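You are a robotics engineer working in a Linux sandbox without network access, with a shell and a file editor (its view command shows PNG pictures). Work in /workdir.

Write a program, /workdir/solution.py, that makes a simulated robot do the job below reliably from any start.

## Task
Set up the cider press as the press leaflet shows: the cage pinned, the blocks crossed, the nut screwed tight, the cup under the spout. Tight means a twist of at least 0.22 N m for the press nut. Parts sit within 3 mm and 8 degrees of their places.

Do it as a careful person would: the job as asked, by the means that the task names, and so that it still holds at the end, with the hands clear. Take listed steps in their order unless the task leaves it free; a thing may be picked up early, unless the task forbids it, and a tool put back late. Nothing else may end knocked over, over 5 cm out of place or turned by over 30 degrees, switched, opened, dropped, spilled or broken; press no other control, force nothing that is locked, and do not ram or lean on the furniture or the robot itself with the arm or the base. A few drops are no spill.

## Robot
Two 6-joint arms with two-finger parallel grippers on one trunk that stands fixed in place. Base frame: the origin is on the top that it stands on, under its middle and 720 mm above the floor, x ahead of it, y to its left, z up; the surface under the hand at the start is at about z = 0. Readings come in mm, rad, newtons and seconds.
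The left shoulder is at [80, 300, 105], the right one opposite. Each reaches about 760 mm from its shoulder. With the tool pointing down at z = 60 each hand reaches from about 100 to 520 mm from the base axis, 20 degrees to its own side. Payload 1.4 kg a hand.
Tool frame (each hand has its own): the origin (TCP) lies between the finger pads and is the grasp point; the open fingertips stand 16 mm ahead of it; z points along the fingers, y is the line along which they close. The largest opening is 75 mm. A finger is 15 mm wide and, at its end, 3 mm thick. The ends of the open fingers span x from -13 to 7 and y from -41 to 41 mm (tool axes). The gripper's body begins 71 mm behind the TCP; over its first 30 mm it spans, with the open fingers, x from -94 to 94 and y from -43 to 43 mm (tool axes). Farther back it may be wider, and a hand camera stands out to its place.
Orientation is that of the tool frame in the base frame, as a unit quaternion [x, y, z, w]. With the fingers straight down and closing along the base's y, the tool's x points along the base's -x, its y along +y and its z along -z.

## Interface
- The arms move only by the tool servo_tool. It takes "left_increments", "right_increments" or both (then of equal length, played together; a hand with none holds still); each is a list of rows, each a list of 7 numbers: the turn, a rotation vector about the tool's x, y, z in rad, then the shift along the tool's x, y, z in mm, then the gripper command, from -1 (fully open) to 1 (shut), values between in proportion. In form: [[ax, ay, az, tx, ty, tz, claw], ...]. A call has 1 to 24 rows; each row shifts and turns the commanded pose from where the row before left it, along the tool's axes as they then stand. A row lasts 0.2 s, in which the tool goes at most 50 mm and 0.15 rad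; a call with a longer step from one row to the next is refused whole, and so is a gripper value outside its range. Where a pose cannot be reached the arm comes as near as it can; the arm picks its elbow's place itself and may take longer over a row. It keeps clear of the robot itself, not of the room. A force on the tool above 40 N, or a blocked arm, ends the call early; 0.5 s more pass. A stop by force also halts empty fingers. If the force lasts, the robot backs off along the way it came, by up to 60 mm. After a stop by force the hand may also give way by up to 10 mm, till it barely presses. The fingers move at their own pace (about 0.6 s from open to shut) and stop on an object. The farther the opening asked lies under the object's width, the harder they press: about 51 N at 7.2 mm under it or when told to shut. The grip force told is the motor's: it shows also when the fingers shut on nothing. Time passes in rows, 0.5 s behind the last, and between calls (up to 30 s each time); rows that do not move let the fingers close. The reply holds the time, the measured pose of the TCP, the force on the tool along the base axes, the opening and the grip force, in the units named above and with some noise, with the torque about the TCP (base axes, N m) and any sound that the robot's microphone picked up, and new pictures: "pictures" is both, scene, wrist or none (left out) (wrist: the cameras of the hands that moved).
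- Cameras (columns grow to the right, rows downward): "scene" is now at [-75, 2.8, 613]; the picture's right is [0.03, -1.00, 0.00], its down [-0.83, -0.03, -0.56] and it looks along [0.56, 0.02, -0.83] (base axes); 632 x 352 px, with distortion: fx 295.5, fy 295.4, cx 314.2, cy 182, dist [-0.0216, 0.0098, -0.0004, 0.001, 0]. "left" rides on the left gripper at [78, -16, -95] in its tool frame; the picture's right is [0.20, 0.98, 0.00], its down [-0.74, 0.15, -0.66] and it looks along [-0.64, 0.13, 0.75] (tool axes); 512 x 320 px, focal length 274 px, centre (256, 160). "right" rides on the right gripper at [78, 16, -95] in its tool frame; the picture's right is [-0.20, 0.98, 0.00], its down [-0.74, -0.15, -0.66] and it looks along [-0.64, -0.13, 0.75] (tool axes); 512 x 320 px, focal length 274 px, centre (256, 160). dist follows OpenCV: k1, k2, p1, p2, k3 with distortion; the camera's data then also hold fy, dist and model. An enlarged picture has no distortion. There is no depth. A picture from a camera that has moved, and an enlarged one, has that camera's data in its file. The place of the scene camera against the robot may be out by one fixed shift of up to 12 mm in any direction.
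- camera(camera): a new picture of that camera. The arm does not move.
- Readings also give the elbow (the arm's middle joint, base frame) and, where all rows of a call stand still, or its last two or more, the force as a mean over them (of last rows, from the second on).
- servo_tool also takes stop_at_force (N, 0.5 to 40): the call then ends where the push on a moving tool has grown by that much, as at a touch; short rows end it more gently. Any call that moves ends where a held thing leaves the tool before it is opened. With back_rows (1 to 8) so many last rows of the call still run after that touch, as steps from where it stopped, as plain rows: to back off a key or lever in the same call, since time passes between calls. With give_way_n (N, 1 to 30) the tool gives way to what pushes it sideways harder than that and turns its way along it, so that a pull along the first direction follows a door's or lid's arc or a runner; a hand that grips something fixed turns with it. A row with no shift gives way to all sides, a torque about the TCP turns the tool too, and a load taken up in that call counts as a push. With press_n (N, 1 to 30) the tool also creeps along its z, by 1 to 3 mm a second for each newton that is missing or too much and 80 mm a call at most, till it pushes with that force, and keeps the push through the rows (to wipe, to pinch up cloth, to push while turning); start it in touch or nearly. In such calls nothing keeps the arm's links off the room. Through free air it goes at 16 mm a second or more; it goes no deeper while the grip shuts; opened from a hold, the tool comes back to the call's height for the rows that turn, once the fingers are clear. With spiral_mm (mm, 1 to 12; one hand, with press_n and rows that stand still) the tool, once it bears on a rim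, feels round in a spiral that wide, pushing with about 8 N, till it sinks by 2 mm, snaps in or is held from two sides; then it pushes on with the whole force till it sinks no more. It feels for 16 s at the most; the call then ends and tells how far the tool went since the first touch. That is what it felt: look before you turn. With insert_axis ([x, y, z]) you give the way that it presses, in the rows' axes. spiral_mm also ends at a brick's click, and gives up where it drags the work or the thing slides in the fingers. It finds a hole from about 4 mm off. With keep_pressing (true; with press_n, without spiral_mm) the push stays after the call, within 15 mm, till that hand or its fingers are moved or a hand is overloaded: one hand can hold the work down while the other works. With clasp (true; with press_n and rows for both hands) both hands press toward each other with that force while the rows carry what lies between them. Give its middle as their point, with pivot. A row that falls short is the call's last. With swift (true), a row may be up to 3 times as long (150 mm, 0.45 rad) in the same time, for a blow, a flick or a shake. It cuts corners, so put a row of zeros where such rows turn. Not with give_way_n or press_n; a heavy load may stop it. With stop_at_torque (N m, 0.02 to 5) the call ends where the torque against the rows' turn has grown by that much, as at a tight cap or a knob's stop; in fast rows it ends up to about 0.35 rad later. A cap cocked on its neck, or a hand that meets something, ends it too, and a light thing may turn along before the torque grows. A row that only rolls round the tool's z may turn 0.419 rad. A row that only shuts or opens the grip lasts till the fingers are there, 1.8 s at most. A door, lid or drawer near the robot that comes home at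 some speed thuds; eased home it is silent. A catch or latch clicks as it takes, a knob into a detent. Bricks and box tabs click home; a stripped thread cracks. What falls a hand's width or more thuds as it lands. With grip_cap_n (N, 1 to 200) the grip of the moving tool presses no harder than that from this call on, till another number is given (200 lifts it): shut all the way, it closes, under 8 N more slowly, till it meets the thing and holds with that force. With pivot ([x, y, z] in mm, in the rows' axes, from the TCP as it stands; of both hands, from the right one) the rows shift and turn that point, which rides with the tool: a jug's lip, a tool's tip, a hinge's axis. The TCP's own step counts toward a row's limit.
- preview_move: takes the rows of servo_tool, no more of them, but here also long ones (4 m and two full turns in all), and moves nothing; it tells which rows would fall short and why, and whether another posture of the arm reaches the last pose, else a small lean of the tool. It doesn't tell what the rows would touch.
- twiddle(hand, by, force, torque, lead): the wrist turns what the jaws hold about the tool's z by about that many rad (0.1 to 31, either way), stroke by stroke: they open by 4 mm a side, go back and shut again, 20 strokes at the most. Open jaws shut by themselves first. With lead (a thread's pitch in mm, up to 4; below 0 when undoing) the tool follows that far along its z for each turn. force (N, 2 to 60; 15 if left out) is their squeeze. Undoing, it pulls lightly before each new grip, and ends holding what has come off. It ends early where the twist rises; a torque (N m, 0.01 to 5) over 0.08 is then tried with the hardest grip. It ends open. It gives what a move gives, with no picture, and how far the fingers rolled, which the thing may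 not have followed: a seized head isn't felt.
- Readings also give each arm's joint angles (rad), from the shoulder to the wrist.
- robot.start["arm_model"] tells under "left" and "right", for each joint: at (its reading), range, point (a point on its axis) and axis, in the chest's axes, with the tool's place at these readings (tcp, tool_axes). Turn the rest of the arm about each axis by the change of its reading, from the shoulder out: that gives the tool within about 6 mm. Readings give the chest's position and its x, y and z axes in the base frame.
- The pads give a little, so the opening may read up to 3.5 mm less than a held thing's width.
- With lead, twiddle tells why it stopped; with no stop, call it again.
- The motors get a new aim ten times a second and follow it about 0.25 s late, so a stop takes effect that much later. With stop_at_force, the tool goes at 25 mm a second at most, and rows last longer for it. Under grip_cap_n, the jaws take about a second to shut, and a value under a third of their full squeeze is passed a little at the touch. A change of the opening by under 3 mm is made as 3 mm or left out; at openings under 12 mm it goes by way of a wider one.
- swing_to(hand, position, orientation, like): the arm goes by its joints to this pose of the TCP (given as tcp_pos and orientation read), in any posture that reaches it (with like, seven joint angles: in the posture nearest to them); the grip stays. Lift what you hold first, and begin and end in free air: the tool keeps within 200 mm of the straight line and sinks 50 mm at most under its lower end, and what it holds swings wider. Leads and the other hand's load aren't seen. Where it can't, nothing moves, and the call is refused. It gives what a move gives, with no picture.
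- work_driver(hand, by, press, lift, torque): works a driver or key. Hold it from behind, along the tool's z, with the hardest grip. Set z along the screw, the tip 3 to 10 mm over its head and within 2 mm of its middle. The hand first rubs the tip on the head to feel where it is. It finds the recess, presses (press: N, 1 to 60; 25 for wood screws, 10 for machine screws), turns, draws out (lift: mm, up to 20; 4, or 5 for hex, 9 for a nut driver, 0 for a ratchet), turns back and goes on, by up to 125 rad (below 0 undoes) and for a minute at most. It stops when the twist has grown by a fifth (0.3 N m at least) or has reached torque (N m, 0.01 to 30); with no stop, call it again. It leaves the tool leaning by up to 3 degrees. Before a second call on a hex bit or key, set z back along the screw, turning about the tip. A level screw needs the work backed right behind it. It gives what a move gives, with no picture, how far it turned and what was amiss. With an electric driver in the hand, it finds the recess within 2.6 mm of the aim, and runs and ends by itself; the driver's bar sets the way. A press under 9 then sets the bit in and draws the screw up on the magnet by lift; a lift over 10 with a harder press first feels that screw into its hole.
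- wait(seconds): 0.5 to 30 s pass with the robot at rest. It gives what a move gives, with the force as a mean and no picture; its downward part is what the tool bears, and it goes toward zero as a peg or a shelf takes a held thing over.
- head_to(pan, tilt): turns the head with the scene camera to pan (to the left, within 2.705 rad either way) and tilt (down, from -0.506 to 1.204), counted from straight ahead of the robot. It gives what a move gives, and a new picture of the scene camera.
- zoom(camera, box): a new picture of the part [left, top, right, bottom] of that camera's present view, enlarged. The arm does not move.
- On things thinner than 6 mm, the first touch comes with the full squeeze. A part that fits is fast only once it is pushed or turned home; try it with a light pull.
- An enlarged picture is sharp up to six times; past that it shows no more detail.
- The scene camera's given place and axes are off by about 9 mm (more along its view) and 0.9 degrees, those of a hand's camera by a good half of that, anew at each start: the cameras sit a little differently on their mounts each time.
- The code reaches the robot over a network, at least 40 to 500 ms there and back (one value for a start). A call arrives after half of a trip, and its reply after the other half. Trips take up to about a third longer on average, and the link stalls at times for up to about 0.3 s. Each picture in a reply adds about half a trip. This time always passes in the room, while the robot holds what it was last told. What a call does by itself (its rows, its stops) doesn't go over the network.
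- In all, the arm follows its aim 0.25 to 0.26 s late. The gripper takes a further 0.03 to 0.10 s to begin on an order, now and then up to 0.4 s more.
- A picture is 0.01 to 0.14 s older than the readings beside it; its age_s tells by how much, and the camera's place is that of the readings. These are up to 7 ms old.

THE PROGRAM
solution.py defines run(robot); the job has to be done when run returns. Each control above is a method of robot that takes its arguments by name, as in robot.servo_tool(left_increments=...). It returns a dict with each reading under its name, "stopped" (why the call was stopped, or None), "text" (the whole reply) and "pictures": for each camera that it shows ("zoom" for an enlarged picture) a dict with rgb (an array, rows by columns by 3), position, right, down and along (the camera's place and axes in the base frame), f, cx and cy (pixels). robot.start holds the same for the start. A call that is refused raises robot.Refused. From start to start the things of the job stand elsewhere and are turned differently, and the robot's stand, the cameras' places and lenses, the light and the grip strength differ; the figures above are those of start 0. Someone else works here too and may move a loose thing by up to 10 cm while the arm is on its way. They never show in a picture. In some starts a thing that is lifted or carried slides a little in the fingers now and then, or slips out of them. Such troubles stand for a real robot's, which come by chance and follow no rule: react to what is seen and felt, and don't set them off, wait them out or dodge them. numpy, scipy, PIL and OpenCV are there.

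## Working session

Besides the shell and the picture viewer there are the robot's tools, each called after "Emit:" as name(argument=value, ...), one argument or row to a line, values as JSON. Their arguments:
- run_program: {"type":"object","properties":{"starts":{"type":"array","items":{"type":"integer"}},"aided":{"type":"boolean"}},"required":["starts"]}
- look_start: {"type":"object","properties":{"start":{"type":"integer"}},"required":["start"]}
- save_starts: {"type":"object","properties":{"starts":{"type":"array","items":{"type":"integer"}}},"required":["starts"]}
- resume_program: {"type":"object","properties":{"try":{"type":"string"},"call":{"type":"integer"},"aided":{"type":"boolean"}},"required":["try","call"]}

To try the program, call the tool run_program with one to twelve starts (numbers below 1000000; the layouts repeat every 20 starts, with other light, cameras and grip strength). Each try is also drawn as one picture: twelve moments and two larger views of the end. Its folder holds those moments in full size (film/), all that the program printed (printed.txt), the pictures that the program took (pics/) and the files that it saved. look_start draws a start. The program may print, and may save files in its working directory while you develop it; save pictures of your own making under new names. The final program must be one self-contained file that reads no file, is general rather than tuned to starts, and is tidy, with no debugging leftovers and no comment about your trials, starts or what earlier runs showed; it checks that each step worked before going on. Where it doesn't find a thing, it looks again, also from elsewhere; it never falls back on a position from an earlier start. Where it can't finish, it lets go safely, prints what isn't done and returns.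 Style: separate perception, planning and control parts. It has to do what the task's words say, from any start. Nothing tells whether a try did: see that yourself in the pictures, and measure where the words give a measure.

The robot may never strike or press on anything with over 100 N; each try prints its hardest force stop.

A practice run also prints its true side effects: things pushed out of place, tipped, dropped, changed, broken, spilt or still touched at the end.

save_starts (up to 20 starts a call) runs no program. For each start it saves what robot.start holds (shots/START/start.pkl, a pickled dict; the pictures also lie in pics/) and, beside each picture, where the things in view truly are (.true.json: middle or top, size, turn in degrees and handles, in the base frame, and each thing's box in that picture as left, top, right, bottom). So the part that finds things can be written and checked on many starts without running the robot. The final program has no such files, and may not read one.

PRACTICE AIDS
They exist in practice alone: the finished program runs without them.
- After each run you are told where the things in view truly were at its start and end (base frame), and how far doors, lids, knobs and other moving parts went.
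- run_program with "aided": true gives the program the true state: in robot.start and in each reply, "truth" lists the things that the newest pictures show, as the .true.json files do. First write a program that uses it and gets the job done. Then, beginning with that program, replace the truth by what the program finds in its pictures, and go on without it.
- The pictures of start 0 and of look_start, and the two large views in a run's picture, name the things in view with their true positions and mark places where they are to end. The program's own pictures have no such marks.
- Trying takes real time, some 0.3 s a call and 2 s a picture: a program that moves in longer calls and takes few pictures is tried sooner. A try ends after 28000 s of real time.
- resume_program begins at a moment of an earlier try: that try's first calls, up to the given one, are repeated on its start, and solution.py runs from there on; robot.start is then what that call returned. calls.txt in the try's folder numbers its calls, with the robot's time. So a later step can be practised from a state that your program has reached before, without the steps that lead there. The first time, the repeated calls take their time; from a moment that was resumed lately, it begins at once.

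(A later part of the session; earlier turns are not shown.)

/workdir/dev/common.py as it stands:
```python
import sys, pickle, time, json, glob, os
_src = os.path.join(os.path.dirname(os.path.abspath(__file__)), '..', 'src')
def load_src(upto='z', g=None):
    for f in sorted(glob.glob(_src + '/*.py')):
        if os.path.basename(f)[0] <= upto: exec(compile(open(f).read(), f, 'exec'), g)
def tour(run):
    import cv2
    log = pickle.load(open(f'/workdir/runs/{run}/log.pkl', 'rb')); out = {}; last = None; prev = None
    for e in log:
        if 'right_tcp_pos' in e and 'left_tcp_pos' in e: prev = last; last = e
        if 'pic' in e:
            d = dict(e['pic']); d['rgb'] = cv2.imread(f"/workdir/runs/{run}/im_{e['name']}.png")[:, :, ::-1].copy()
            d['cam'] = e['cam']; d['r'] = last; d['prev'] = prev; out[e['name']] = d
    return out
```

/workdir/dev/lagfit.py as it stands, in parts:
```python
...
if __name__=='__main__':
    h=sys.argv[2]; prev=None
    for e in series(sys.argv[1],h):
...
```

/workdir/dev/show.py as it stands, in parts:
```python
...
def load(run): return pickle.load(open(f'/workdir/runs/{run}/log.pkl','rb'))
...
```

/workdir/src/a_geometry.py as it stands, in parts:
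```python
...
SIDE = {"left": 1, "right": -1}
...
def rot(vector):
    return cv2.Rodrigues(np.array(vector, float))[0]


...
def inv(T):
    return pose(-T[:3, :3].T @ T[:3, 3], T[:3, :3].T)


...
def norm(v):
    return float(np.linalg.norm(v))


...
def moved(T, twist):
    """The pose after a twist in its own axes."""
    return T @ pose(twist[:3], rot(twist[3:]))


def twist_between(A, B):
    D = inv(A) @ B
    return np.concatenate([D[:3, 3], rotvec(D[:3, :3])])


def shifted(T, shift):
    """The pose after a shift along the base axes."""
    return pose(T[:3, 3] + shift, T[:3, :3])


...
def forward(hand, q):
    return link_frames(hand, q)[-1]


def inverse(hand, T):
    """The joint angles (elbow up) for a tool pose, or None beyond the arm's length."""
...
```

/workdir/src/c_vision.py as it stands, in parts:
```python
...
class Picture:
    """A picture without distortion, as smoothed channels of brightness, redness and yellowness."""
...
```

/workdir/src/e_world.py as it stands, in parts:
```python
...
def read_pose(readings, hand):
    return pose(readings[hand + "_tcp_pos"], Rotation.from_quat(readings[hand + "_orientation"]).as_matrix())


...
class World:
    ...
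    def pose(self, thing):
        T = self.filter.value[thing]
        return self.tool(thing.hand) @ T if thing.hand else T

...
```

```bash
cd /workdir/dev; sed -i 's/prev=None/prev=np.eye(4)/' lagfit.py; python3 lagfit.py 008_start13 right 2 400 | grep -v cam | head -110
```

```text
  3 move n 6 dcmd [   2 -405  240 -285    4    4] lag [  1 -10  14  -9   0  -2] mm [-1.1  0.1 -0.6] moved 532.4
  4 move n11 dcmd [  -9 -622  146 -503    1  -12] lag [-10   1   2  -9 -12   0] mm [ 1.1 -0.9  0.9] moved 220.6
 18 move n17 dcmd [ -929   334   368   732  -148 -1837] lag [-2  7 -3  8 -3 -8] mm [-0.4  1.  -0.9] moved 387.1
 20 move n13 dcmd [2195 -248  142  -91  522 2973] lag [ -7  -8   8  -6   0 -10] mm [ 1.  -1.3 -0.8] moved 342.1
 22 move n21 dcmd [-2200   206   -66   102  -803   -38] lag [ 1  4 -2  1 -2  0] mm [ 0.6 -0.   0.3] moved 251.7
 23 move n10 dcmd [-622  265  155 -160 -228   -4] lag [ 5 14 -5 -3 -3 -2] mm [ 1.1 -1.1 -1.1] moved 115.6
 25 move n 6 dcmd [ 127   -5  126 -237  -39  164] lag [11  3 -6 -3 -5  7] mm [ 2.7 -0.7  1. ] moved 41.6
 27 move n 2 dcmd [ 13 -11  -3   3   5  10] lag [ 8 -4 -8 -1  0  6] mm [ 1.7 -1.7  1.8] moved 5.5
 28 move n 8 dcmd [  -6   71   39 -115    2   -6] lag [  4   2   6 -13   2   3] mm [ 0.4  0.5 -2.2] moved 20.6
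 29 move n 2 dcmd [ -5   6  15 -13   2  -3] lag [  4   5   3 -11   2   8] mm [ 0.7 -0.2 -2. ] moved 5.6
 30 move n 1 dcmd [0 0 0 0 0 0] lag [  7   3   2 -12   7   8] mm [ 0.7 -0.4 -2.3] moved 0.4
 31 move n 6 dcmd [  1 -79 -62 143   0   1] lag [  5   0 -10   6  -2   3] mm [ 1.3 -1.3  2.1] moved 25.2
 33 move n16 dcmd [1428 -136 -387   89   -7  665] lag [  1   4 -10 -10  -7   1] mm [3.3 1.1 3.3] moved 340.3
 35 move n 3 dcmd [  0   7   4 -14 -22  -4] lag [  1   3  -5  -3 -14   0] mm [1.  1.7 2.8] moved 4.7
 36 move n 8 dcmd [-10 -43 125 -70 -12 -12] lag [ -5  -5   5 -12 -19  -2] mm [0.9 0.4 3. ] moved 26.0
 38 move n 2 dcmd [ -3 -13  13  -8  -2   9] lag [ -4  -2  -1  -7 -14   3] mm [1.5 0.2 3.1] moved 3.6
 39 move n 2 dcmd [-8  9 -7  5  0 -6] lag [ -6   2  -5  -3 -16  -1] mm [ 1.9 -0.   3.5] moved 2.5
 40 move n 8 dcmd [   0   22   89 -111   -2   -2] lag [ -1   6   1 -13 -16   1] mm [1.8 1.4 1.1] moved 23.8
 42 move n 2 dcmd [12 -1  7 -7  5 13] lag [  0   6  -3   0 -10  -3] mm [0.6 1.  0.8] moved 5.7
 43 move n 1 dcmd [-10   8  -6  13   1 -19] lag [ -9   8  -7   6 -13 -15] mm [ 1.1 -0.9  1.5] moved 1.7
 45 move n 1 dcmd [ 4 -5 -2  5  2  0] lag [ -5   5  -9   8 -12 -16] mm [ 0.6 -0.1  2.6] moved 3.1
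 46 move n 1 dcmd [ -8   4  -4   3  -5 -15] lag [ -3  -1  -5   4 -12  -8] mm [0.3 0.4 3.1] moved 2.4
 48 move n 2 dcmd [ 11 -13   5  -4   6  21] lag [ 3 -8 -2  2 -4  3] mm [-0.6  1.1  3.2] moved 4.4
 49 move n 1 dcmd [-4 -2  2 -3  3 -1] lag [ 1 -6 -1  0 -7 -1] mm [-0.4  1.   2.7] moved 1.3
 50 move n 3 dcmd [ -1   7  26 -32  -3  -3] lag [  0  -1   8 -15  -9   0] mm [ 0.4  0.9 -0.1] moved 4.6
 52 move n 1 dcmd [0 0 0 0 0 0] lag [ -1   0   5  -5 -10  -3] mm [-0.6  0.9  0.3] moved 2.1
 53 move n10 dcmd [-122  -21 -207  338  -20 -161] lag [  0  10 -14  13 -11  -6] mm [0.9 0.9 2.9] moved 59.5
 56 move n21 dcmd [    9   223  -151   -79   736 -2209] lag [ 2  4 -6  0  3 -7] mm [ 1.8 -0.5  0.5] moved 181.0
 57 move n13 dcmd [    0   151   -38   -91   417 -1238] lag [ 1  9 -9  2  5 -3] mm [ 2.  -0.6  0.2] moved 113.6
 59 move n 6 dcmd [ -51   67   92 -160    2  -56] lag [-2 11  0 -6  0 -8] mm [ 1.  -0.7 -3.2] moved 41.7
 61 move n 2 dcmd [-8  4  6 -4 -3 -8] lag [ -4   6  -2   2  -3 -11] mm [-0.2 -0.9 -1.8] moved 4.3
 62 move n 8 dcmd [ -4  28  62 -90  -2  -5] lag [-4 12 -9  2 -5 -9] mm [ 1.4 -1.  -2.2] moved 22.7
 63 move n 1 dcmd [ 0  7 -8  1 -3  2] lag [ -1  13 -14   3  -3  -4] mm [ 3.  -0.6 -1. ] moved 1.7
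 64 move n 1 dcmd [0 0 0 0 0 0] lag [ -3  12 -13   0  -5  -6] mm [ 3.  -0.8 -1.3] moved 0.4
 65 move n 6 dcmd [  0 -45 -71 116   0   0] lag [ -5  -8 -12  10  -5  -7] mm [ 1.6 -1.1  4.9] moved 23.5
 67 move n22 dcmd [ 163 -557  -10  289 -407 1704] lag [ 3 -2 -7 -3 -7  7] mm [1.9 2.2 2.4] moved 209.6
 68 move n21 dcmd [ 192 -385   31  245 -425 1825] lag [-12   4  -2   2 -15 -13] mm [0.4 0.3 1.1] moved 189.3
 69 move n 8 dcmd [ -6 406  -2   9  -6 -16] lag [ -8   8  -7   1  -9 -17] mm [ 1.9 -0.1  1.3] moved 81.5
 71 move n 8 dcmd [-12  50  51 -90  -8  -8] lag [ -7   6  -1  -1 -10  -9] mm [1.1 0.1 0.3] moved 24.0
 73 move n 2 dcmd [-2 -6 10 -6 -3  6] lag [-11   0   2  -4 -13  -9] mm [ 1.1 -0.4  0.9] moved 3.2
 74 move n 2 dcmd [-15  -1   4  -4  -6 -15] lag [ -9  -3   3  -2 -12  -9] mm [ 0.2 -0.3  1.2] moved 3.3
 75 move n 8 dcmd [   3   -5  108 -105    1    2] lag [ -6  -4   6 -12 -11  -9] mm [1.3 0.3 0.5] moved 25.6
 77 move n 1 dcmd [12 -6  5 -9  4 11] lag [-1 -4  0 -3 -7 -5] mm [0.4 0.8 1.6] moved 3.4
 78 move n 1 dcmd [-5  5 -6  7  1 -9] lag [ -2   3  -7   3  -6 -10] mm [0.5 0.6 1.9] moved 1.0
 80 move n 1 dcmd [ 8  0 -4  7  1  5] lag [-5  2 -8  6 -7 -9] mm [0.7 0.1 2.5] moved 4.9
 81 move n 2 dcmd [-14   5  -2   2  -4 -11] lag [ -7   7  -6   5 -11 -13] mm [0.8 0.  1.5] moved 2.9
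 83 move n 1 dcmd [ 8 -1  3 -1 -1  9] lag [ -5   5  -4   4 -10 -10] mm [0.3 0.3 1.2] moved 4.1
 84 move n 1 dcmd [-11   4   1  -1  -4 -11] lag [-11   8  -2   3 -14 -19] mm [ 0.7 -0.4  0.5] moved 1.2
 85 move n 3 dcmd [ -6   6  27 -31  -3  -9] lag [ -3  12   2 -11  -5  -8] mm [ 2.2  0.3 -2.1] moved 5.2
 87 move n 1 dcmd [0 0 0 0 0 0] lag [ -5  11   0 -10  -4 -10] mm [ 2.5 -0.1 -1.5] moved 2.5
 88 move n10 dcmd [  -2  -67 -187  162   -1   -2] lag [ -8  -1  -8  10  -3 -11] mm [-0.3 -1.3  2.5] moved 56.9
 91 move n 9 dcmd [-584  -32  233 -107  540 -588] lag [ -9   3  -3   1   0 -12] mm [-0.4 -1.7  0.4] moved 213.4
 93 move n 6 dcmd [ -16   41  149 -182   11  -16] lag [-1 12 -5  0  6 -1] mm [ 0.3 -1.5 -0.7] moved 43.2
 95 move n 3 dcmd [ 17  26 -11   6  11  17] lag [  8  12 -13   5   5   7] mm [ 2.2 -0.4  1.1] moved 4.2
 96 move n 7 dcmd [  -4   34   67 -107   -5   -4] lag [ 0  6  1 -8  2 -1] mm [ 0.8 -0.8 -1.4] moved 20.0
 97 move n 2 dcmd [ -7  -6  15 -14  -3  -7] lag [-4  8 -4 -4 -1 -8] mm [ 1.1 -1.3 -0.4] moved 3.8
 98 move n 1 dcmd [0 0 0 0 0 0] lag [-3  6 -3 -5  0 -7] mm [ 1.2 -1.2 -0.4] moved 0.1
 99 move n 6 dcmd [  0 -36 -97 134   0   0] lag [-4 -1 -7  2 -1 -6] mm [ 0.9 -1.2  1.8] moved 27.6
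101 move n21 dcmd [ 1025   217 -1000   376   -36  -553] lag [ 0  0 -3  5 -7 -4] mm [-1.2  0.3  0.6] moved 306.1
102 move n11 dcmd [-12 354  11  -7 -14 -10] lag [-3  9 -7  5 -7 -4] mm [ 0.6  0.2 -1. ] moved 106.9
104 move n 8 dcmd [ -6   0  95 -82  -6   1] lag [-2  2  2 -5 -7 -4] mm [ 0.5  0.8 -1.1] moved 22.7
106 move n 2 dcmd [ -1   1  20 -20  -2  -1] lag [-5  2  8 -8 -6 -5] mm [ 0.6 -0.6 -2.5] moved 3.9
108 move n 1 dcmd [0 0 0 0 0 0] lag [-5  2  6 -7 -7 -5] mm [ 0.6 -0.1 -2. ] moved 0.6
109 move n10 dcmd [  -1  -93 -116  102   -1    0] lag [ -4  -4  -1   2  -1 -10] mm [ 0.1 -1.8  1.4] moved 52.7
112 move n17 dcmd [-883 -249  655 -203   69  683] lag [-4  8  2 -7  1 -4] mm [ 0.7 -1.5 -2.3] moved 248.2
114 move n 6 dcmd [ -15   10  170 -188    5   -6] lag [-10   1   6  -7   1  -7] mm [-1.3 -2.1 -1.8] moved 45.0
116 move n 8 dcmd [  -7    9   91 -116   -2   -9] lag [ 0  9  0 -7 -1 -7] mm [ 0.7 -0.2 -1.9] moved 24.3
117 move n 2 dcmd [  2  14 -11  -2  -7  -8] lag [ -2  11  -9  -4  -6 -10] mm [ 2.9 -0.7 -0.3] moved 2.3
118 move n 1 dcmd [0 0 0 0 0 0] lag [-3  9 -7 -5 -6 -8] mm [ 2.4 -0.7 -0.4] moved 0.5
119 move n 6 dcmd [ -1 -38 -89 127   0  -1] lag [  2   1 -12  10  -6  -1] mm [1.6 0.8 2.8] moved 26.8
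121 move n22 dcmd [ 667  206 -661  356 -114 -780] lag [ -2   4  -7   7  -9 -16] mm [-0.5  0.1  1. ] moved 203.9
122 move n 4 dcmd [ 43  36 -27   7 -16 -80] lag [ -4  12 -18  10  -9  -9] mm [1.7 0.6 1.2] moved 12.2
124 move n 8 dcmd [ 15  -7  99 -92  24  13] lag [ 1 -2 -3 -1  1 -5] mm [0.6 0.  1.1] moved 23.1
126 move n 3 dcmd [ 5 -4  5 -3 19  4] lag [-1 -8  4 -6  2 -5] mm [ 0.4 -0.8  0.9] moved 1.4
128 move n 2 dcmd [ 4  1  0  2 10  5] lag [-3 -4  1  1  2 -3] mm [-0.2 -1.4  0.7] moved 0.4
129 move n 2 dcmd [ -2   3  18 -14  -3   0] lag [-3  1 -2  4 -3 -2] mm [-0.1 -0.7  0.4] moved 5.0
131 move n 1 dcmd [0 0 0 0 0 0] lag [-3 -1 -1  2 -2 -2] mm [-0.1 -0.7  0.4] moved 0.2
132 move n10 dcmd [   0  -43 -205  155    0    0] lag [-3 -7 -1  0 -1 -9] mm [-0.3 -1.3  2.2] moved 59.4
135 move n16 dcmd [-921  202  336 -111 -370  623] lag [-3  8  0 -7 -5 -5] mm [ 1.3 -1.1 -2.1] moved 202.5
137 move n 6 dcmd [  42  -11  189 -197  -19   50] lag [ -3   3   4  -7 -11  -3] mm [ 0.7  0.4 -1. ] moved 46.8
139 move n 2 dcmd [  1 -12  14 -11  -9  -6] lag [-2 -5  3 -4 -4 -7] mm [ 0.1 -0.2  0.7] moved 4.4
140 move n 8 dcmd [ -3  37  45 -88   5 -10] lag [-2 10 -2 -2  2 -6] mm [-0.1 -0.9 -2.3] moved 19.9
141 move n 2 dcmd [ 0 14 -5  2  6  0] lag [-1  9 -9  4  5 -5] mm [ 0.5 -1.7 -1. ] moved 4.5
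142 move n 1 dcmd [0 0 0 0 0 0] lag [  0   9 -10   6   1  -6] mm [ 0.9 -0.9 -0.3] moved 1.1
143 move n 6 dcmd [  0 -47 -66 114   0   0] lag [ -3   0 -16  14   2  -9] mm [ 1.  -1.9  3.6] moved 26.0
145 move n14 dcmd [ 578 -305 -178  230  -90  626] lag [ -9   5   2   0 -11  -5] mm [ 1.1 -1.  -0.4] moved 220.3
147 move n 3 dcmd [ -9  12  11  -8 -22  -4] lag [-10   5   1  -5 -16  -7] mm [ 2.2 -0.5  0.2] moved 3.9
148 move n 8 dcmd [ -7   0  94 -99  -7  -8] lag [ -9   0   1  -6 -13  -6] mm [ 2.  -0.5  1.3] moved 24.2
150 move n 1 dcmd [ 1  0 -6  9  0 -1] lag [ -8   1  -5   2 -14  -8] mm [ 1.3 -0.2  2.5] moved 2.1
151 move n 1 dcmd [-6  4 -7  8 -2 -9] lag [ -8   6 -12   8 -18 -13] mm [1.5 0.2 3.5] moved 1.7
153 move n 2 dcmd [ 5  4 -7 10 -3  1] lag [ -4   8 -10   9 -12  -4] mm [1.  0.4 1.6] moved 5.2
154 move n 2 dcmd [-3  7  1 -1  3  0] lag [-3  7 -5  3 -9  0] mm [1.2 0.3 0.5] moved 1.8
156 move n 1 dcmd [ 7 -3  4 -1  3 12] lag [ 0  4 -2  2 -7 -4] mm [0.  0.9 0.2] moved 3.2
157 move n 2 dcmd [ -5   1   5  -4  -1 -14] lag [-4  5 -1 -2 -7 -9] mm [ 1.  -0.  -0.1] moved 1.3
158 move n 2 dcmd [ -3   1  20 -24   0  -4] lag [ -6   5  11 -17  -9 -11] mm [ 1.7 -0.3 -3.1] moved 2.3
160 move n 1 dcmd [0 0 0 0 0 0] lag [ -5   5  12 -20  -8  -8] mm [ 2.  -0.4 -3.5] moved 2.5
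161 move n10 dcmd [  -2  -51 -193  151   -1   -2] lag [-3 -4  0  2 -5 -4] mm [-0.7 -0.1  1.4] moved 56.7
164 move n 9 dcmd [-519  491 -115  -72  116 -554] lag [ -3  18 -11  -9   2  -9] mm [ 3.2 -3.3 -4.1] moved 222.3
166 move n 6 dcmd [  35   12  152 -184   -3   32] lag [ 3 12 -6 -5 -2  3] mm [ 2.3  0.5 -2.6] moved 45.2
168 move n 2 dcmd [ 9 -8  7  4 -6 14] lag [  0   7 -11   5  -6   0] mm [ 2.2 -0.2  0.8] moved 7.1
169 move n 7 dcmd [ -7  33  42 -75  -6  -8] lag [-2  8 -1 -5 -8 -2] mm [ 1.1 -0.  -1.7] moved 18.8
170 move n 2 dcmd [ -2   1  10 -10  -2  -2] lag [ -6   9  -1  -6 -11  -6] mm [ 1.2 -1.  -1.8] moved 3.0
171 move n 1 dcmd [0 0 0 0 0 0] lag [-3  7  0 -3 -5  2] mm [ 0.5 -0.5 -1.8] moved 0.9
172 move n 6 dcmd [  0 -39 -67 107   0   0] lag [ -2  -5 -12  14  -4  -1] mm [ 1.1 -0.4  4.9] moved 23.2
174 move n22 dcmd [ 543 -729  258  192  -50  585] lag [-12   5 -10   6 -11  -8] mm [ 1.9 -0.9  3. ] moved 253.4
176 move n 4 dcmd [-25  18   3   7 -28 -18] lag [-15   6  -4   5 -19 -10] mm [ 1.6 -0.5  2. ] moved 0.9
177 move n 8 dcmd [-10  -3 105 -95 -10 -10] lag [ -3  -1   2  -5 -11  -4] mm [0.7 0.9 1. ] moved 23.9
179 move n 2 dcmd [13 -2  4 -1  1  9] lag [ -3   1  -4   0 -11  -3] mm [0.9 0.9 2.1] moved 5.4
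180 move n 1 dcmd [-9  5 -6  3 -2 -9] lag [ -7   5  -8   2 -13  -5] mm [2.  0.4 2.5] moved 1.0
182 move n 2 dcmd [ 2  5 -3  5 -7  6] lag [ -3   5 -10   3 -10  -1] mm [1.8 0.8 2.8] moved 3.1
```

```bash
cd /workdir/dev; cat > lagfit.py <<'E'
from show import *
np.set_printoptions(precision=1, suppress=True, linewidth=200)
def told(p): return Picture({**p,'rgb':np.zeros((4,4,3),'u1')},'x').told
def series(run,h):
    LOG,EV=load(run); s=LOG[0][2]; cmd=read_pose(s,h); out=[]; C=told(s['pictures'][h])
    mount=pose([77.8,-16.1*SIDE[h],-95],rot({'left':[-0.5991,-0.488,1.303],'right':[-0.5152,-0.632,1.6898]}[h])); c=C[:3,3]-(cmd@mount)[:3,3]
    for i,(n,kw,r) in enumerate(LOG[1:],1):
        if 'refused' in r: continue
        if h+'_increments' in kw:
            qs=[inverse(h,cmd)]
            for row in kw[h+'_increments']: cmd=moved(cmd,np.array(row[3:6]+row[:3])); qs.append(inverse(h,cmd))
            if r.get('stopped'): break
            out.append(dict(i=i,kind='move',cmd=cmd,qs=qs,read=read_pose(r,h),q=np.delete(r[h+'_joint angles'],2),t=r['clock'],F=r[h+'_ft_force'],M=r[h+'_wrist_torque'],slow='stop_at_force' in kw))
        elif n=='camera' and kw['camera']==h:
            T=shifted(told(r['pictures'][h]),-c)@inv(mount)
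            out.append(dict(i=i,kind='cam',cmd=cmd,qs=[inverse(h,cmd)],read=T,q=inverse(h,T),t=r.get('clock',0),F=[0]*3,M=[0]*3,slow=False))
    return out
if __name__=='__main__':
    h=sys.argv[2]; prev=None
    f=lambda v:' '.join('%5d'%round(1000*x) for x in v)
    for e in series(sys.argv[1],h):
        if prev and int(sys.argv[3])<=e['i']<=int(sys.argv[4]):
            print('%3d %-4s n%2d'%(e['i'],e['kind'],len(e['qs'])-1),'dcmd',f(e['qs'][-1]-e['qs'][0]),'| dq',f(e['q']-prev['q']),'| lag',f(e['qs'][-1]-e['q']),(e['cmd']-e['read'])[:3,3])
        prev=e
E
python3 lagfit.py 008_start13 right 24 90
```

```text
 24 cam  n 0 dcmd     0     0     0     0     0     0 | dq     4    -1     1    -2    -3     5 | lag     2    12    -5    -3    -1    -5 [ 0.3 -1.3 -1.3]
 25 move n 6 dcmd   127    -5   126  -237   -39   164 | dq   118     4   127  -237   -34   152 | lag    11     3    -6    -3    -5     7 [ 2.7 -0.7  1. ]
 26 cam  n 0 dcmd     0     0     0     0     0     0 | dq     4     0     2    -2    -2     5 | lag     8     3    -7    -1    -3     2 [ 1.8 -1.1  1.1]
 27 move n 2 dcmd    13   -11    -3     3     5    10 | dq    12    -3    -2     2     2     3 | lag     8    -5    -9     0     0     9 [ 1.7 -1.7  1.8]
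 28 move n 8 dcmd    -6    71    39  -115     2    -6 | dq    -2    64    24  -103     0    -1 | lag     4     2     6   -12     2     4 [ 0.4  0.5 -2.2]
 29 move n 2 dcmd    -5     6    15   -13     2    -3 | dq    -7     4    19   -14     0    -7 | lag     6     4     2   -11     4     7 [ 0.7 -0.2 -2. ]
 30 move n 1 dcmd     0     0     0     0     0     0 | dq    -1     1     0     2    -4    -2 | lag     7     3     2   -13     8     9 [ 0.7 -0.4 -2.3]
 31 move n 6 dcmd     1   -79   -62   143     0     1 | dq     3   -76   -50   126     9     7 | lag     5     0   -10     5    -2     4 [ 1.3 -1.3  2.1]
 32 cam  n 0 dcmd     0     0     0     0     0     0 | dq     3     0     1    -2    -1     5 | lag     2     0   -10     7    -1    -1 [ 0.7 -1.5  2.1]
 33 move n16 dcmd  1428  -136  -387    89    -7   665 | dq  1428  -142  -387   105    -1   663 | lag     2     6   -11   -10    -6     1 [3.3 1.1 3.3]
 34 cam  n 0 dcmd     0     0     0     0     0     0 | dq     0     3    -2    -3    -1     2 | lag     1     3    -9    -7    -6    -1 [2.6 1.  2.9]
 35 move n 3 dcmd     0     7     4   -14   -22    -4 | dq     0     6     0   -17   -13    -5 | lag     2     4    -4    -4   -14    -1 [1.  1.7 2.8]
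 36 move n 8 dcmd   -10   -43   125   -70   -12   -12 | dq    -3   -33   115   -62    -8   -11 | lag    -5    -6     6   -12   -18    -2 [0.9 0.4 3. ]
 37 cam  n 0 dcmd     0     0     0     0     0     0 | dq     2     0     1    -3    -1     3 | lag    -6    -6     5    -9   -17    -5 [0.2 0.1 2.9]
 38 move n 2 dcmd    -3   -13    13    -8    -2     9 | dq    -6   -18    19   -10    -5     1 | lag    -3    -2    -2    -7   -14     3 [1.5 0.2 3.1]
 39 move n 2 dcmd    -8     9    -7     5     0    -6 | dq    -7     6    -2     2     0    -4 | lag    -4     1    -6    -4   -14     1 [ 1.9 -0.   3.5]
 40 move n 8 dcmd     0    22    89  -111    -2    -2 | dq    -5    17    80  -101     0    -5 | lag     1     6     2   -13   -16     4 [1.8 1.4 1.1]
 41 cam  n 0 dcmd     0     0     0     0     0     0 | dq     1     2     0    -3    -1     2 | lag    -1     4     2   -11   -15     2 [1.1 1.2 1. ]
 42 move n 2 dcmd    12    -1     7    -7     5    13 | dq    11    -2    12   -15     1    16 | lag     1     5    -2    -2   -11    -2 [0.6 1.  0.8]
 43 move n 1 dcmd   -10     8    -6    13     1   -19 | dq     0     5    -3     7     4    -7 | lag    -9     8    -6     4   -13   -14 [ 1.1 -0.9  1.5]
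 44 cam  n 0 dcmd     0     0     0     0     0     0 | dq    -1     2     0    -3    -2     2 | lag    -7     6    -6     8   -11   -16 [ 0.4 -0.7  1.5]
 45 move n 1 dcmd     4    -5    -2     5     2     0 | dq     1    -2     2     5     0    -2 | lag    -5     3   -10     7    -9   -14 [ 0.6 -0.1  2.6]
 46 move n 1 dcmd    -8     4    -4     3    -5   -15 | dq   -10     7    -7     5    -2   -21 | lag    -3     0    -6     6   -12    -7 [0.3 0.4 3.1]
 47 cam  n 0 dcmd     0     0     0     0     0     0 | dq     0     2    -1    -2    -1     3 | lag    -3    -1    -5     8   -11   -10 [-0.5  0.3  3. ]
 48 move n 2 dcmd    11   -13     5    -4     6    21 | dq     7    -7     1     2     1     7 | lag     2    -8    -2     2    -5     3 [-0.6  1.1  3.2]
 49 move n 1 dcmd    -4    -2     2    -3     3    -1 | dq    -5    -4     3    -1     4     2 | lag     2    -5    -2     0    -7     0 [-0.4  1.   2.7]
 50 move n 3 dcmd    -1     7    26   -32    -3    -3 | dq     1     0    18   -20     0     0 | lag     0     2     5   -12    -9    -3 [ 0.4  0.9 -0.1]
 51 cam  n 0 dcmd     0     0     0     0     0     0 | dq     1     2    -1    -3    -1     1 | lag    -1    -1     6    -9    -8    -5 [-0.3  0.7 -0. ]
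 52 move n 1 dcmd     0     0     0     0     0     0 | dq    -1    -2     2    -5     1    -1 | lag     0     2     4    -4    -9    -3 [-0.6  0.9  0.3]
 53 move n10 dcmd  -122   -21  -207   338   -20  -161 | dq  -122   -27  -190   323   -21  -161 | lag     0     8   -13    11    -8    -3 [0.9 0.9 2.9]
 54 cam  n 0 dcmd     0     0     0     0     0     0 | dq     1     0     1    -4     0     4 | lag    -1     8   -14    15    -8    -7 [0.3 0.5 2.8]
 56 move n21 dcmd     9   223  -151   -79   736 -2209 | dq     6   228  -160   -63   724 -2210 | lag     3     3    -5    -1     3    -6 [ 1.8 -0.5  0.5]
 57 move n13 dcmd     0   151   -38   -91   417 -1238 | dq     2   147   -35   -92   416 -1241 | lag     0     7    -7     0     5    -3 [ 2.  -0.6  0.2]
 58 cam  n 0 dcmd     0     0     0     0     0     0 | dq    -1     1    -2    -1     0     0 | lag     1     6    -5     2     4    -3 [ 1.1 -0.2 -0.1]
 59 move n 6 dcmd   -51    67    92  -160     2   -56 | dq   -48    62    88  -153     7   -52 | lag    -2    11    -1    -6    -1    -7 [ 1.  -0.7 -3.2]
 60 cam  n 0 dcmd     0     0     0     0     0     0 | dq     0     1    -3     1    -2     2 | lag    -2    10     2    -6     1    -9 [ 0.4 -0.8 -3.3]
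 61 move n 2 dcmd    -8     4     6    -4    -3    -8 | dq    -5     6    10   -13     2    -7 | lag    -5     7    -2     2    -4   -11 [-0.2 -0.9 -1.8]
 62 move n 8 dcmd    -4    28    62   -90    -2    -5 | dq    -5    24    66   -89     0    -6 | lag    -4    11    -7     1    -6   -10 [ 1.4 -1.  -2.2]
 63 move n 1 dcmd     0     7    -8     1    -3     2 | dq    -2     4     0    -2    -6    -3 | lag    -2    14   -15     4    -3    -5 [ 3.  -0.6 -1. ]
 64 move n 1 dcmd     0     0     0     0     0     0 | dq     2     0     0     2     2     0 | lag    -4    14   -15     2    -5    -5 [ 3.  -0.8 -1.3]
 65 move n 6 dcmd     0   -45   -71   116     0     0 | dq     0   -23   -75   110     0     2 | lag    -5    -8   -11     8    -5    -7 [ 1.6 -1.1  4.9]
 66 cam  n 0 dcmd     0     0     0     0     0     0 | dq    -2     2    -2    -1    -1     1 | lag    -3   -10    -9    10    -4    -8 [ 1.1 -0.6  4.9]
 67 move n22 dcmd   163  -557   -10   289  -407  1704 | dq   157  -564   -12   303  -402  1690 | lag     3    -2    -7    -4    -8     5 [1.9 2.2 2.4]
 68 move n21 dcmd   192  -385    31   245  -425  1825 | dq   208  -389    25   241  -417  1843 | lag   -13     1    -1     0   -16   -13 [0.4 0.3 1.1]
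 69 move n 8 dcmd    -6   406    -2     9    -6   -16 | dq   -11   399     3     8   -12   -12 | lag    -8     8    -6     1   -10   -17 [ 1.9 -0.1  1.3]
 70 cam  n 0 dcmd     0     0     0     0     0     0 | dq    -1     0     0    -1    -1     1 | lag    -8     8    -7     2    -9   -18 [ 1.4 -0.1  1.3]
 71 move n 8 dcmd   -12    50    51   -90    -8    -8 | dq   -13    53    45   -86    -6   -19 | lag    -7     5     0    -2   -11    -7 [1.1 0.1 0.3]
 72 cam  n 0 dcmd     0     0     0     0     0     0 | dq    -1     1     1    -3    -2     1 | lag    -6     3     0     1    -9    -8 [ 0.4 -0.   0.4]
 73 move n 2 dcmd    -2    -6    10    -6    -3     6 | dq     3    -3     6     0     2     8 | lag   -11     0     3    -5   -14   -10 [ 1.1 -0.4  0.9]
 74 move n 2 dcmd   -15    -1     4    -4    -6   -15 | dq   -18     2     4    -6    -7   -16 | lag    -8    -3     3    -3   -13    -9 [ 0.2 -0.3  1.2]
 75 move n 8 dcmd     3    -5   108  -105     1     2 | dq     0    -4   103   -96     0     0 | lag    -6    -4     8   -12   -12    -7 [1.3 0.3 0.5]
 76 cam  n 0 dcmd     0     0     0     0     0     0 | dq     1     2     1    -2    -2     2 | lag    -7    -6     7   -10   -11   -10 [ 0.7 -0.   0.7]
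 77 move n 1 dcmd    12    -6     5    -9     4    11 | dq     6    -9    11   -15     2     7 | lag    -1    -3     1    -5    -8    -6 [0.4 0.8 1.6]
 78 move n 1 dcmd    -5     5    -6     7     1    -9 | dq    -3     0     0     0     0    -3 | lag    -2     2    -5     2    -7   -12 [0.5 0.6 1.9]
 79 cam  n 0 dcmd     0     0     0     0     0     0 | dq    -1     2     0    -2    -2     0 | lag    -1     0    -5     5    -5   -12 [-0.3  0.3  1.9]
 80 move n 1 dcmd     8     0    -4     7     1     5 | dq    11    -2    -2     5     3     3 | lag    -4     2    -8     7    -6   -10 [0.7 0.1 2.5]
 81 move n 2 dcmd   -14     5    -2     2    -4   -11 | dq   -12     2    -5     4    -1   -10 | lag    -6     5    -5     4    -9   -11 [0.8 0.  1.5]
 82 cam  n 0 dcmd     0     0     0     0     0     0 | dq    -1     1     0    -1    -1     1 | lag    -5     4    -5     6    -9   -12 [0.1 0.1 1.5]
 83 move n 1 dcmd     8    -1     3    -1    -1     9 | dq     8    -1     2     1     1     9 | lag    -5     4    -4     4   -10   -12 [0.3 0.3 1.2]
 84 move n 1 dcmd   -11     4     1    -1    -4   -11 | dq    -3     0     0     0     0    -3 | lag   -13     9    -3     3   -14   -20 [ 0.7 -0.4  0.5]
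 85 move n 3 dcmd    -6     6    27   -31    -3    -9 | dq   -16     0    24   -18   -12   -20 | lag    -2    15     0    -9    -6    -9 [ 2.2  0.3 -2.1]
 86 cam  n 0 dcmd     0     0     0     0     0     0 | dq     1     1     0    -1    -2     3 | lag    -4    14     1    -8    -3   -12 [ 1.9 -0.  -2.5]
 87 move n 1 dcmd     0     0     0     0     0     0 | dq     1     2     0     1     2    -3 | lag    -4    12     0    -9    -6    -9 [ 2.5 -0.1 -1.5]
 88 move n10 dcmd    -2   -67  -187   162    -1    -2 | dq     3   -55  -178   142    -2     2 | lag    -9     0    -9    11    -5   -12 [-0.3 -1.3  2.5]
 89 cam  n 0 dcmd     0     0     0     0     0     0 | dq     0     1     1    -3    -2     2 | lag    -9    -1    -9    14    -3   -15 [-0.8 -1.7  2.6]
```

```bash
cd /workdir/dev; cat > lagfit2.py <<'E'
from lagfit import *
from scipy.optimize import least_squares
np.set_printoptions(precision=2, suppress=True, linewidth=200)
D=[]
for run in ('008_start7','008_start13','008_start11','008_start10','008_start4','008_start6'):
  for h in SIDE:
    S=[e for e in series(run,h) if e['kind']=='move']
    for a,b in zip(S,S[1:]):
        if b['i']>245: break
        d=norm((b['cmd']-a['cmd'])[:3,3])
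        if 0.2<d<35 and all(q is not None for q in b['qs']): D.append((h,a['q'],np.array(b['qs']),b['read'],a['read'],d,b['slow'],run))
print(len(D))
def predict(x,h,q,qs,mode):
    if mode=='naive': return q+qs[-1]-qs[0]
    b,g,s=x[:6],x[6:12],x[12:18]
    q=q.copy()
    for c in qs[1:]:
        e=c-g-q
        q=q+e-np.abs(b)*np.tanh(e/np.abs(b)*s)
    return q
def res(x,mode):
    return np.array([twist_between(T,forward(h,predict(x,h,q,qs[[0,-1]] if mode=='end' else qs,mode))@inv(forward(h,q))@T0)*[1,1,1,60,60,60] for h,q,qs,T,T0,d,sl,run in D])
def base(E): return np.array([T[:3,:3]@e[:3] for e,(h,q,qs,T,*_) in zip(E,D)])
small=np.array([d[5]<7 for d in D])
for mode in ('naive','end'):
    x=np.r_[[0.008]*6,[0]*6,[1]*6]
    if mode!='naive': x=least_squares(lambda x:res(x,mode).ravel(),x,loss='soft_l1',f_scale=0.5,x_scale=np.r_[[0.01]*12,[1]*6],max_nfev=12).x
    E=res(x,mode); B=base(E)
    print(mode,x[:12]*1000,x[12:]); 
    for nm,k in (('small',small),('large',~small)): print(nm,k.sum(),'rms',np.sqrt((B[k]**2).mean(0)),'med',np.median(abs(B[k]),0),'rot',np.sqrt((E[k,3:]**2).mean(0))/60*1000)
E
time python3 lagfit2.py
```

```text
287
naive [8. 8. 8. 8. 8. 8. 0. 0. 0. 0. 0. 0.] [1. 1. 1. 1. 1. 1.]
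small 185 rms [0.82 0.74 1.49] med [0.43 0.51 0.69] rot [4.04 4.25 3.09]
large 102 rms [3.01 3.1  6.8 ] med [0.93 0.83 2.17] rot [6.54 6.97 6.2 ]
end [119.31 981.11 159.   308.31 101.56  42.51  -0.1  -21.16  -5.39  -9.48  16.2  -31.95] [0.75 0.9  0.26 0.41 1.   1.3 ]
small 185 rms [ 4.32  2.56 15.38] med [1.31 0.89 1.72] rot [21.93 21.35 19.71]
large 102 rms [ 7.55  4.19 16.42] med [2.88 1.7  6.62] rot [26.08 20.48 18.19]
real	0m10.364s
user	0m11.374s
sys	0m0.076s
```

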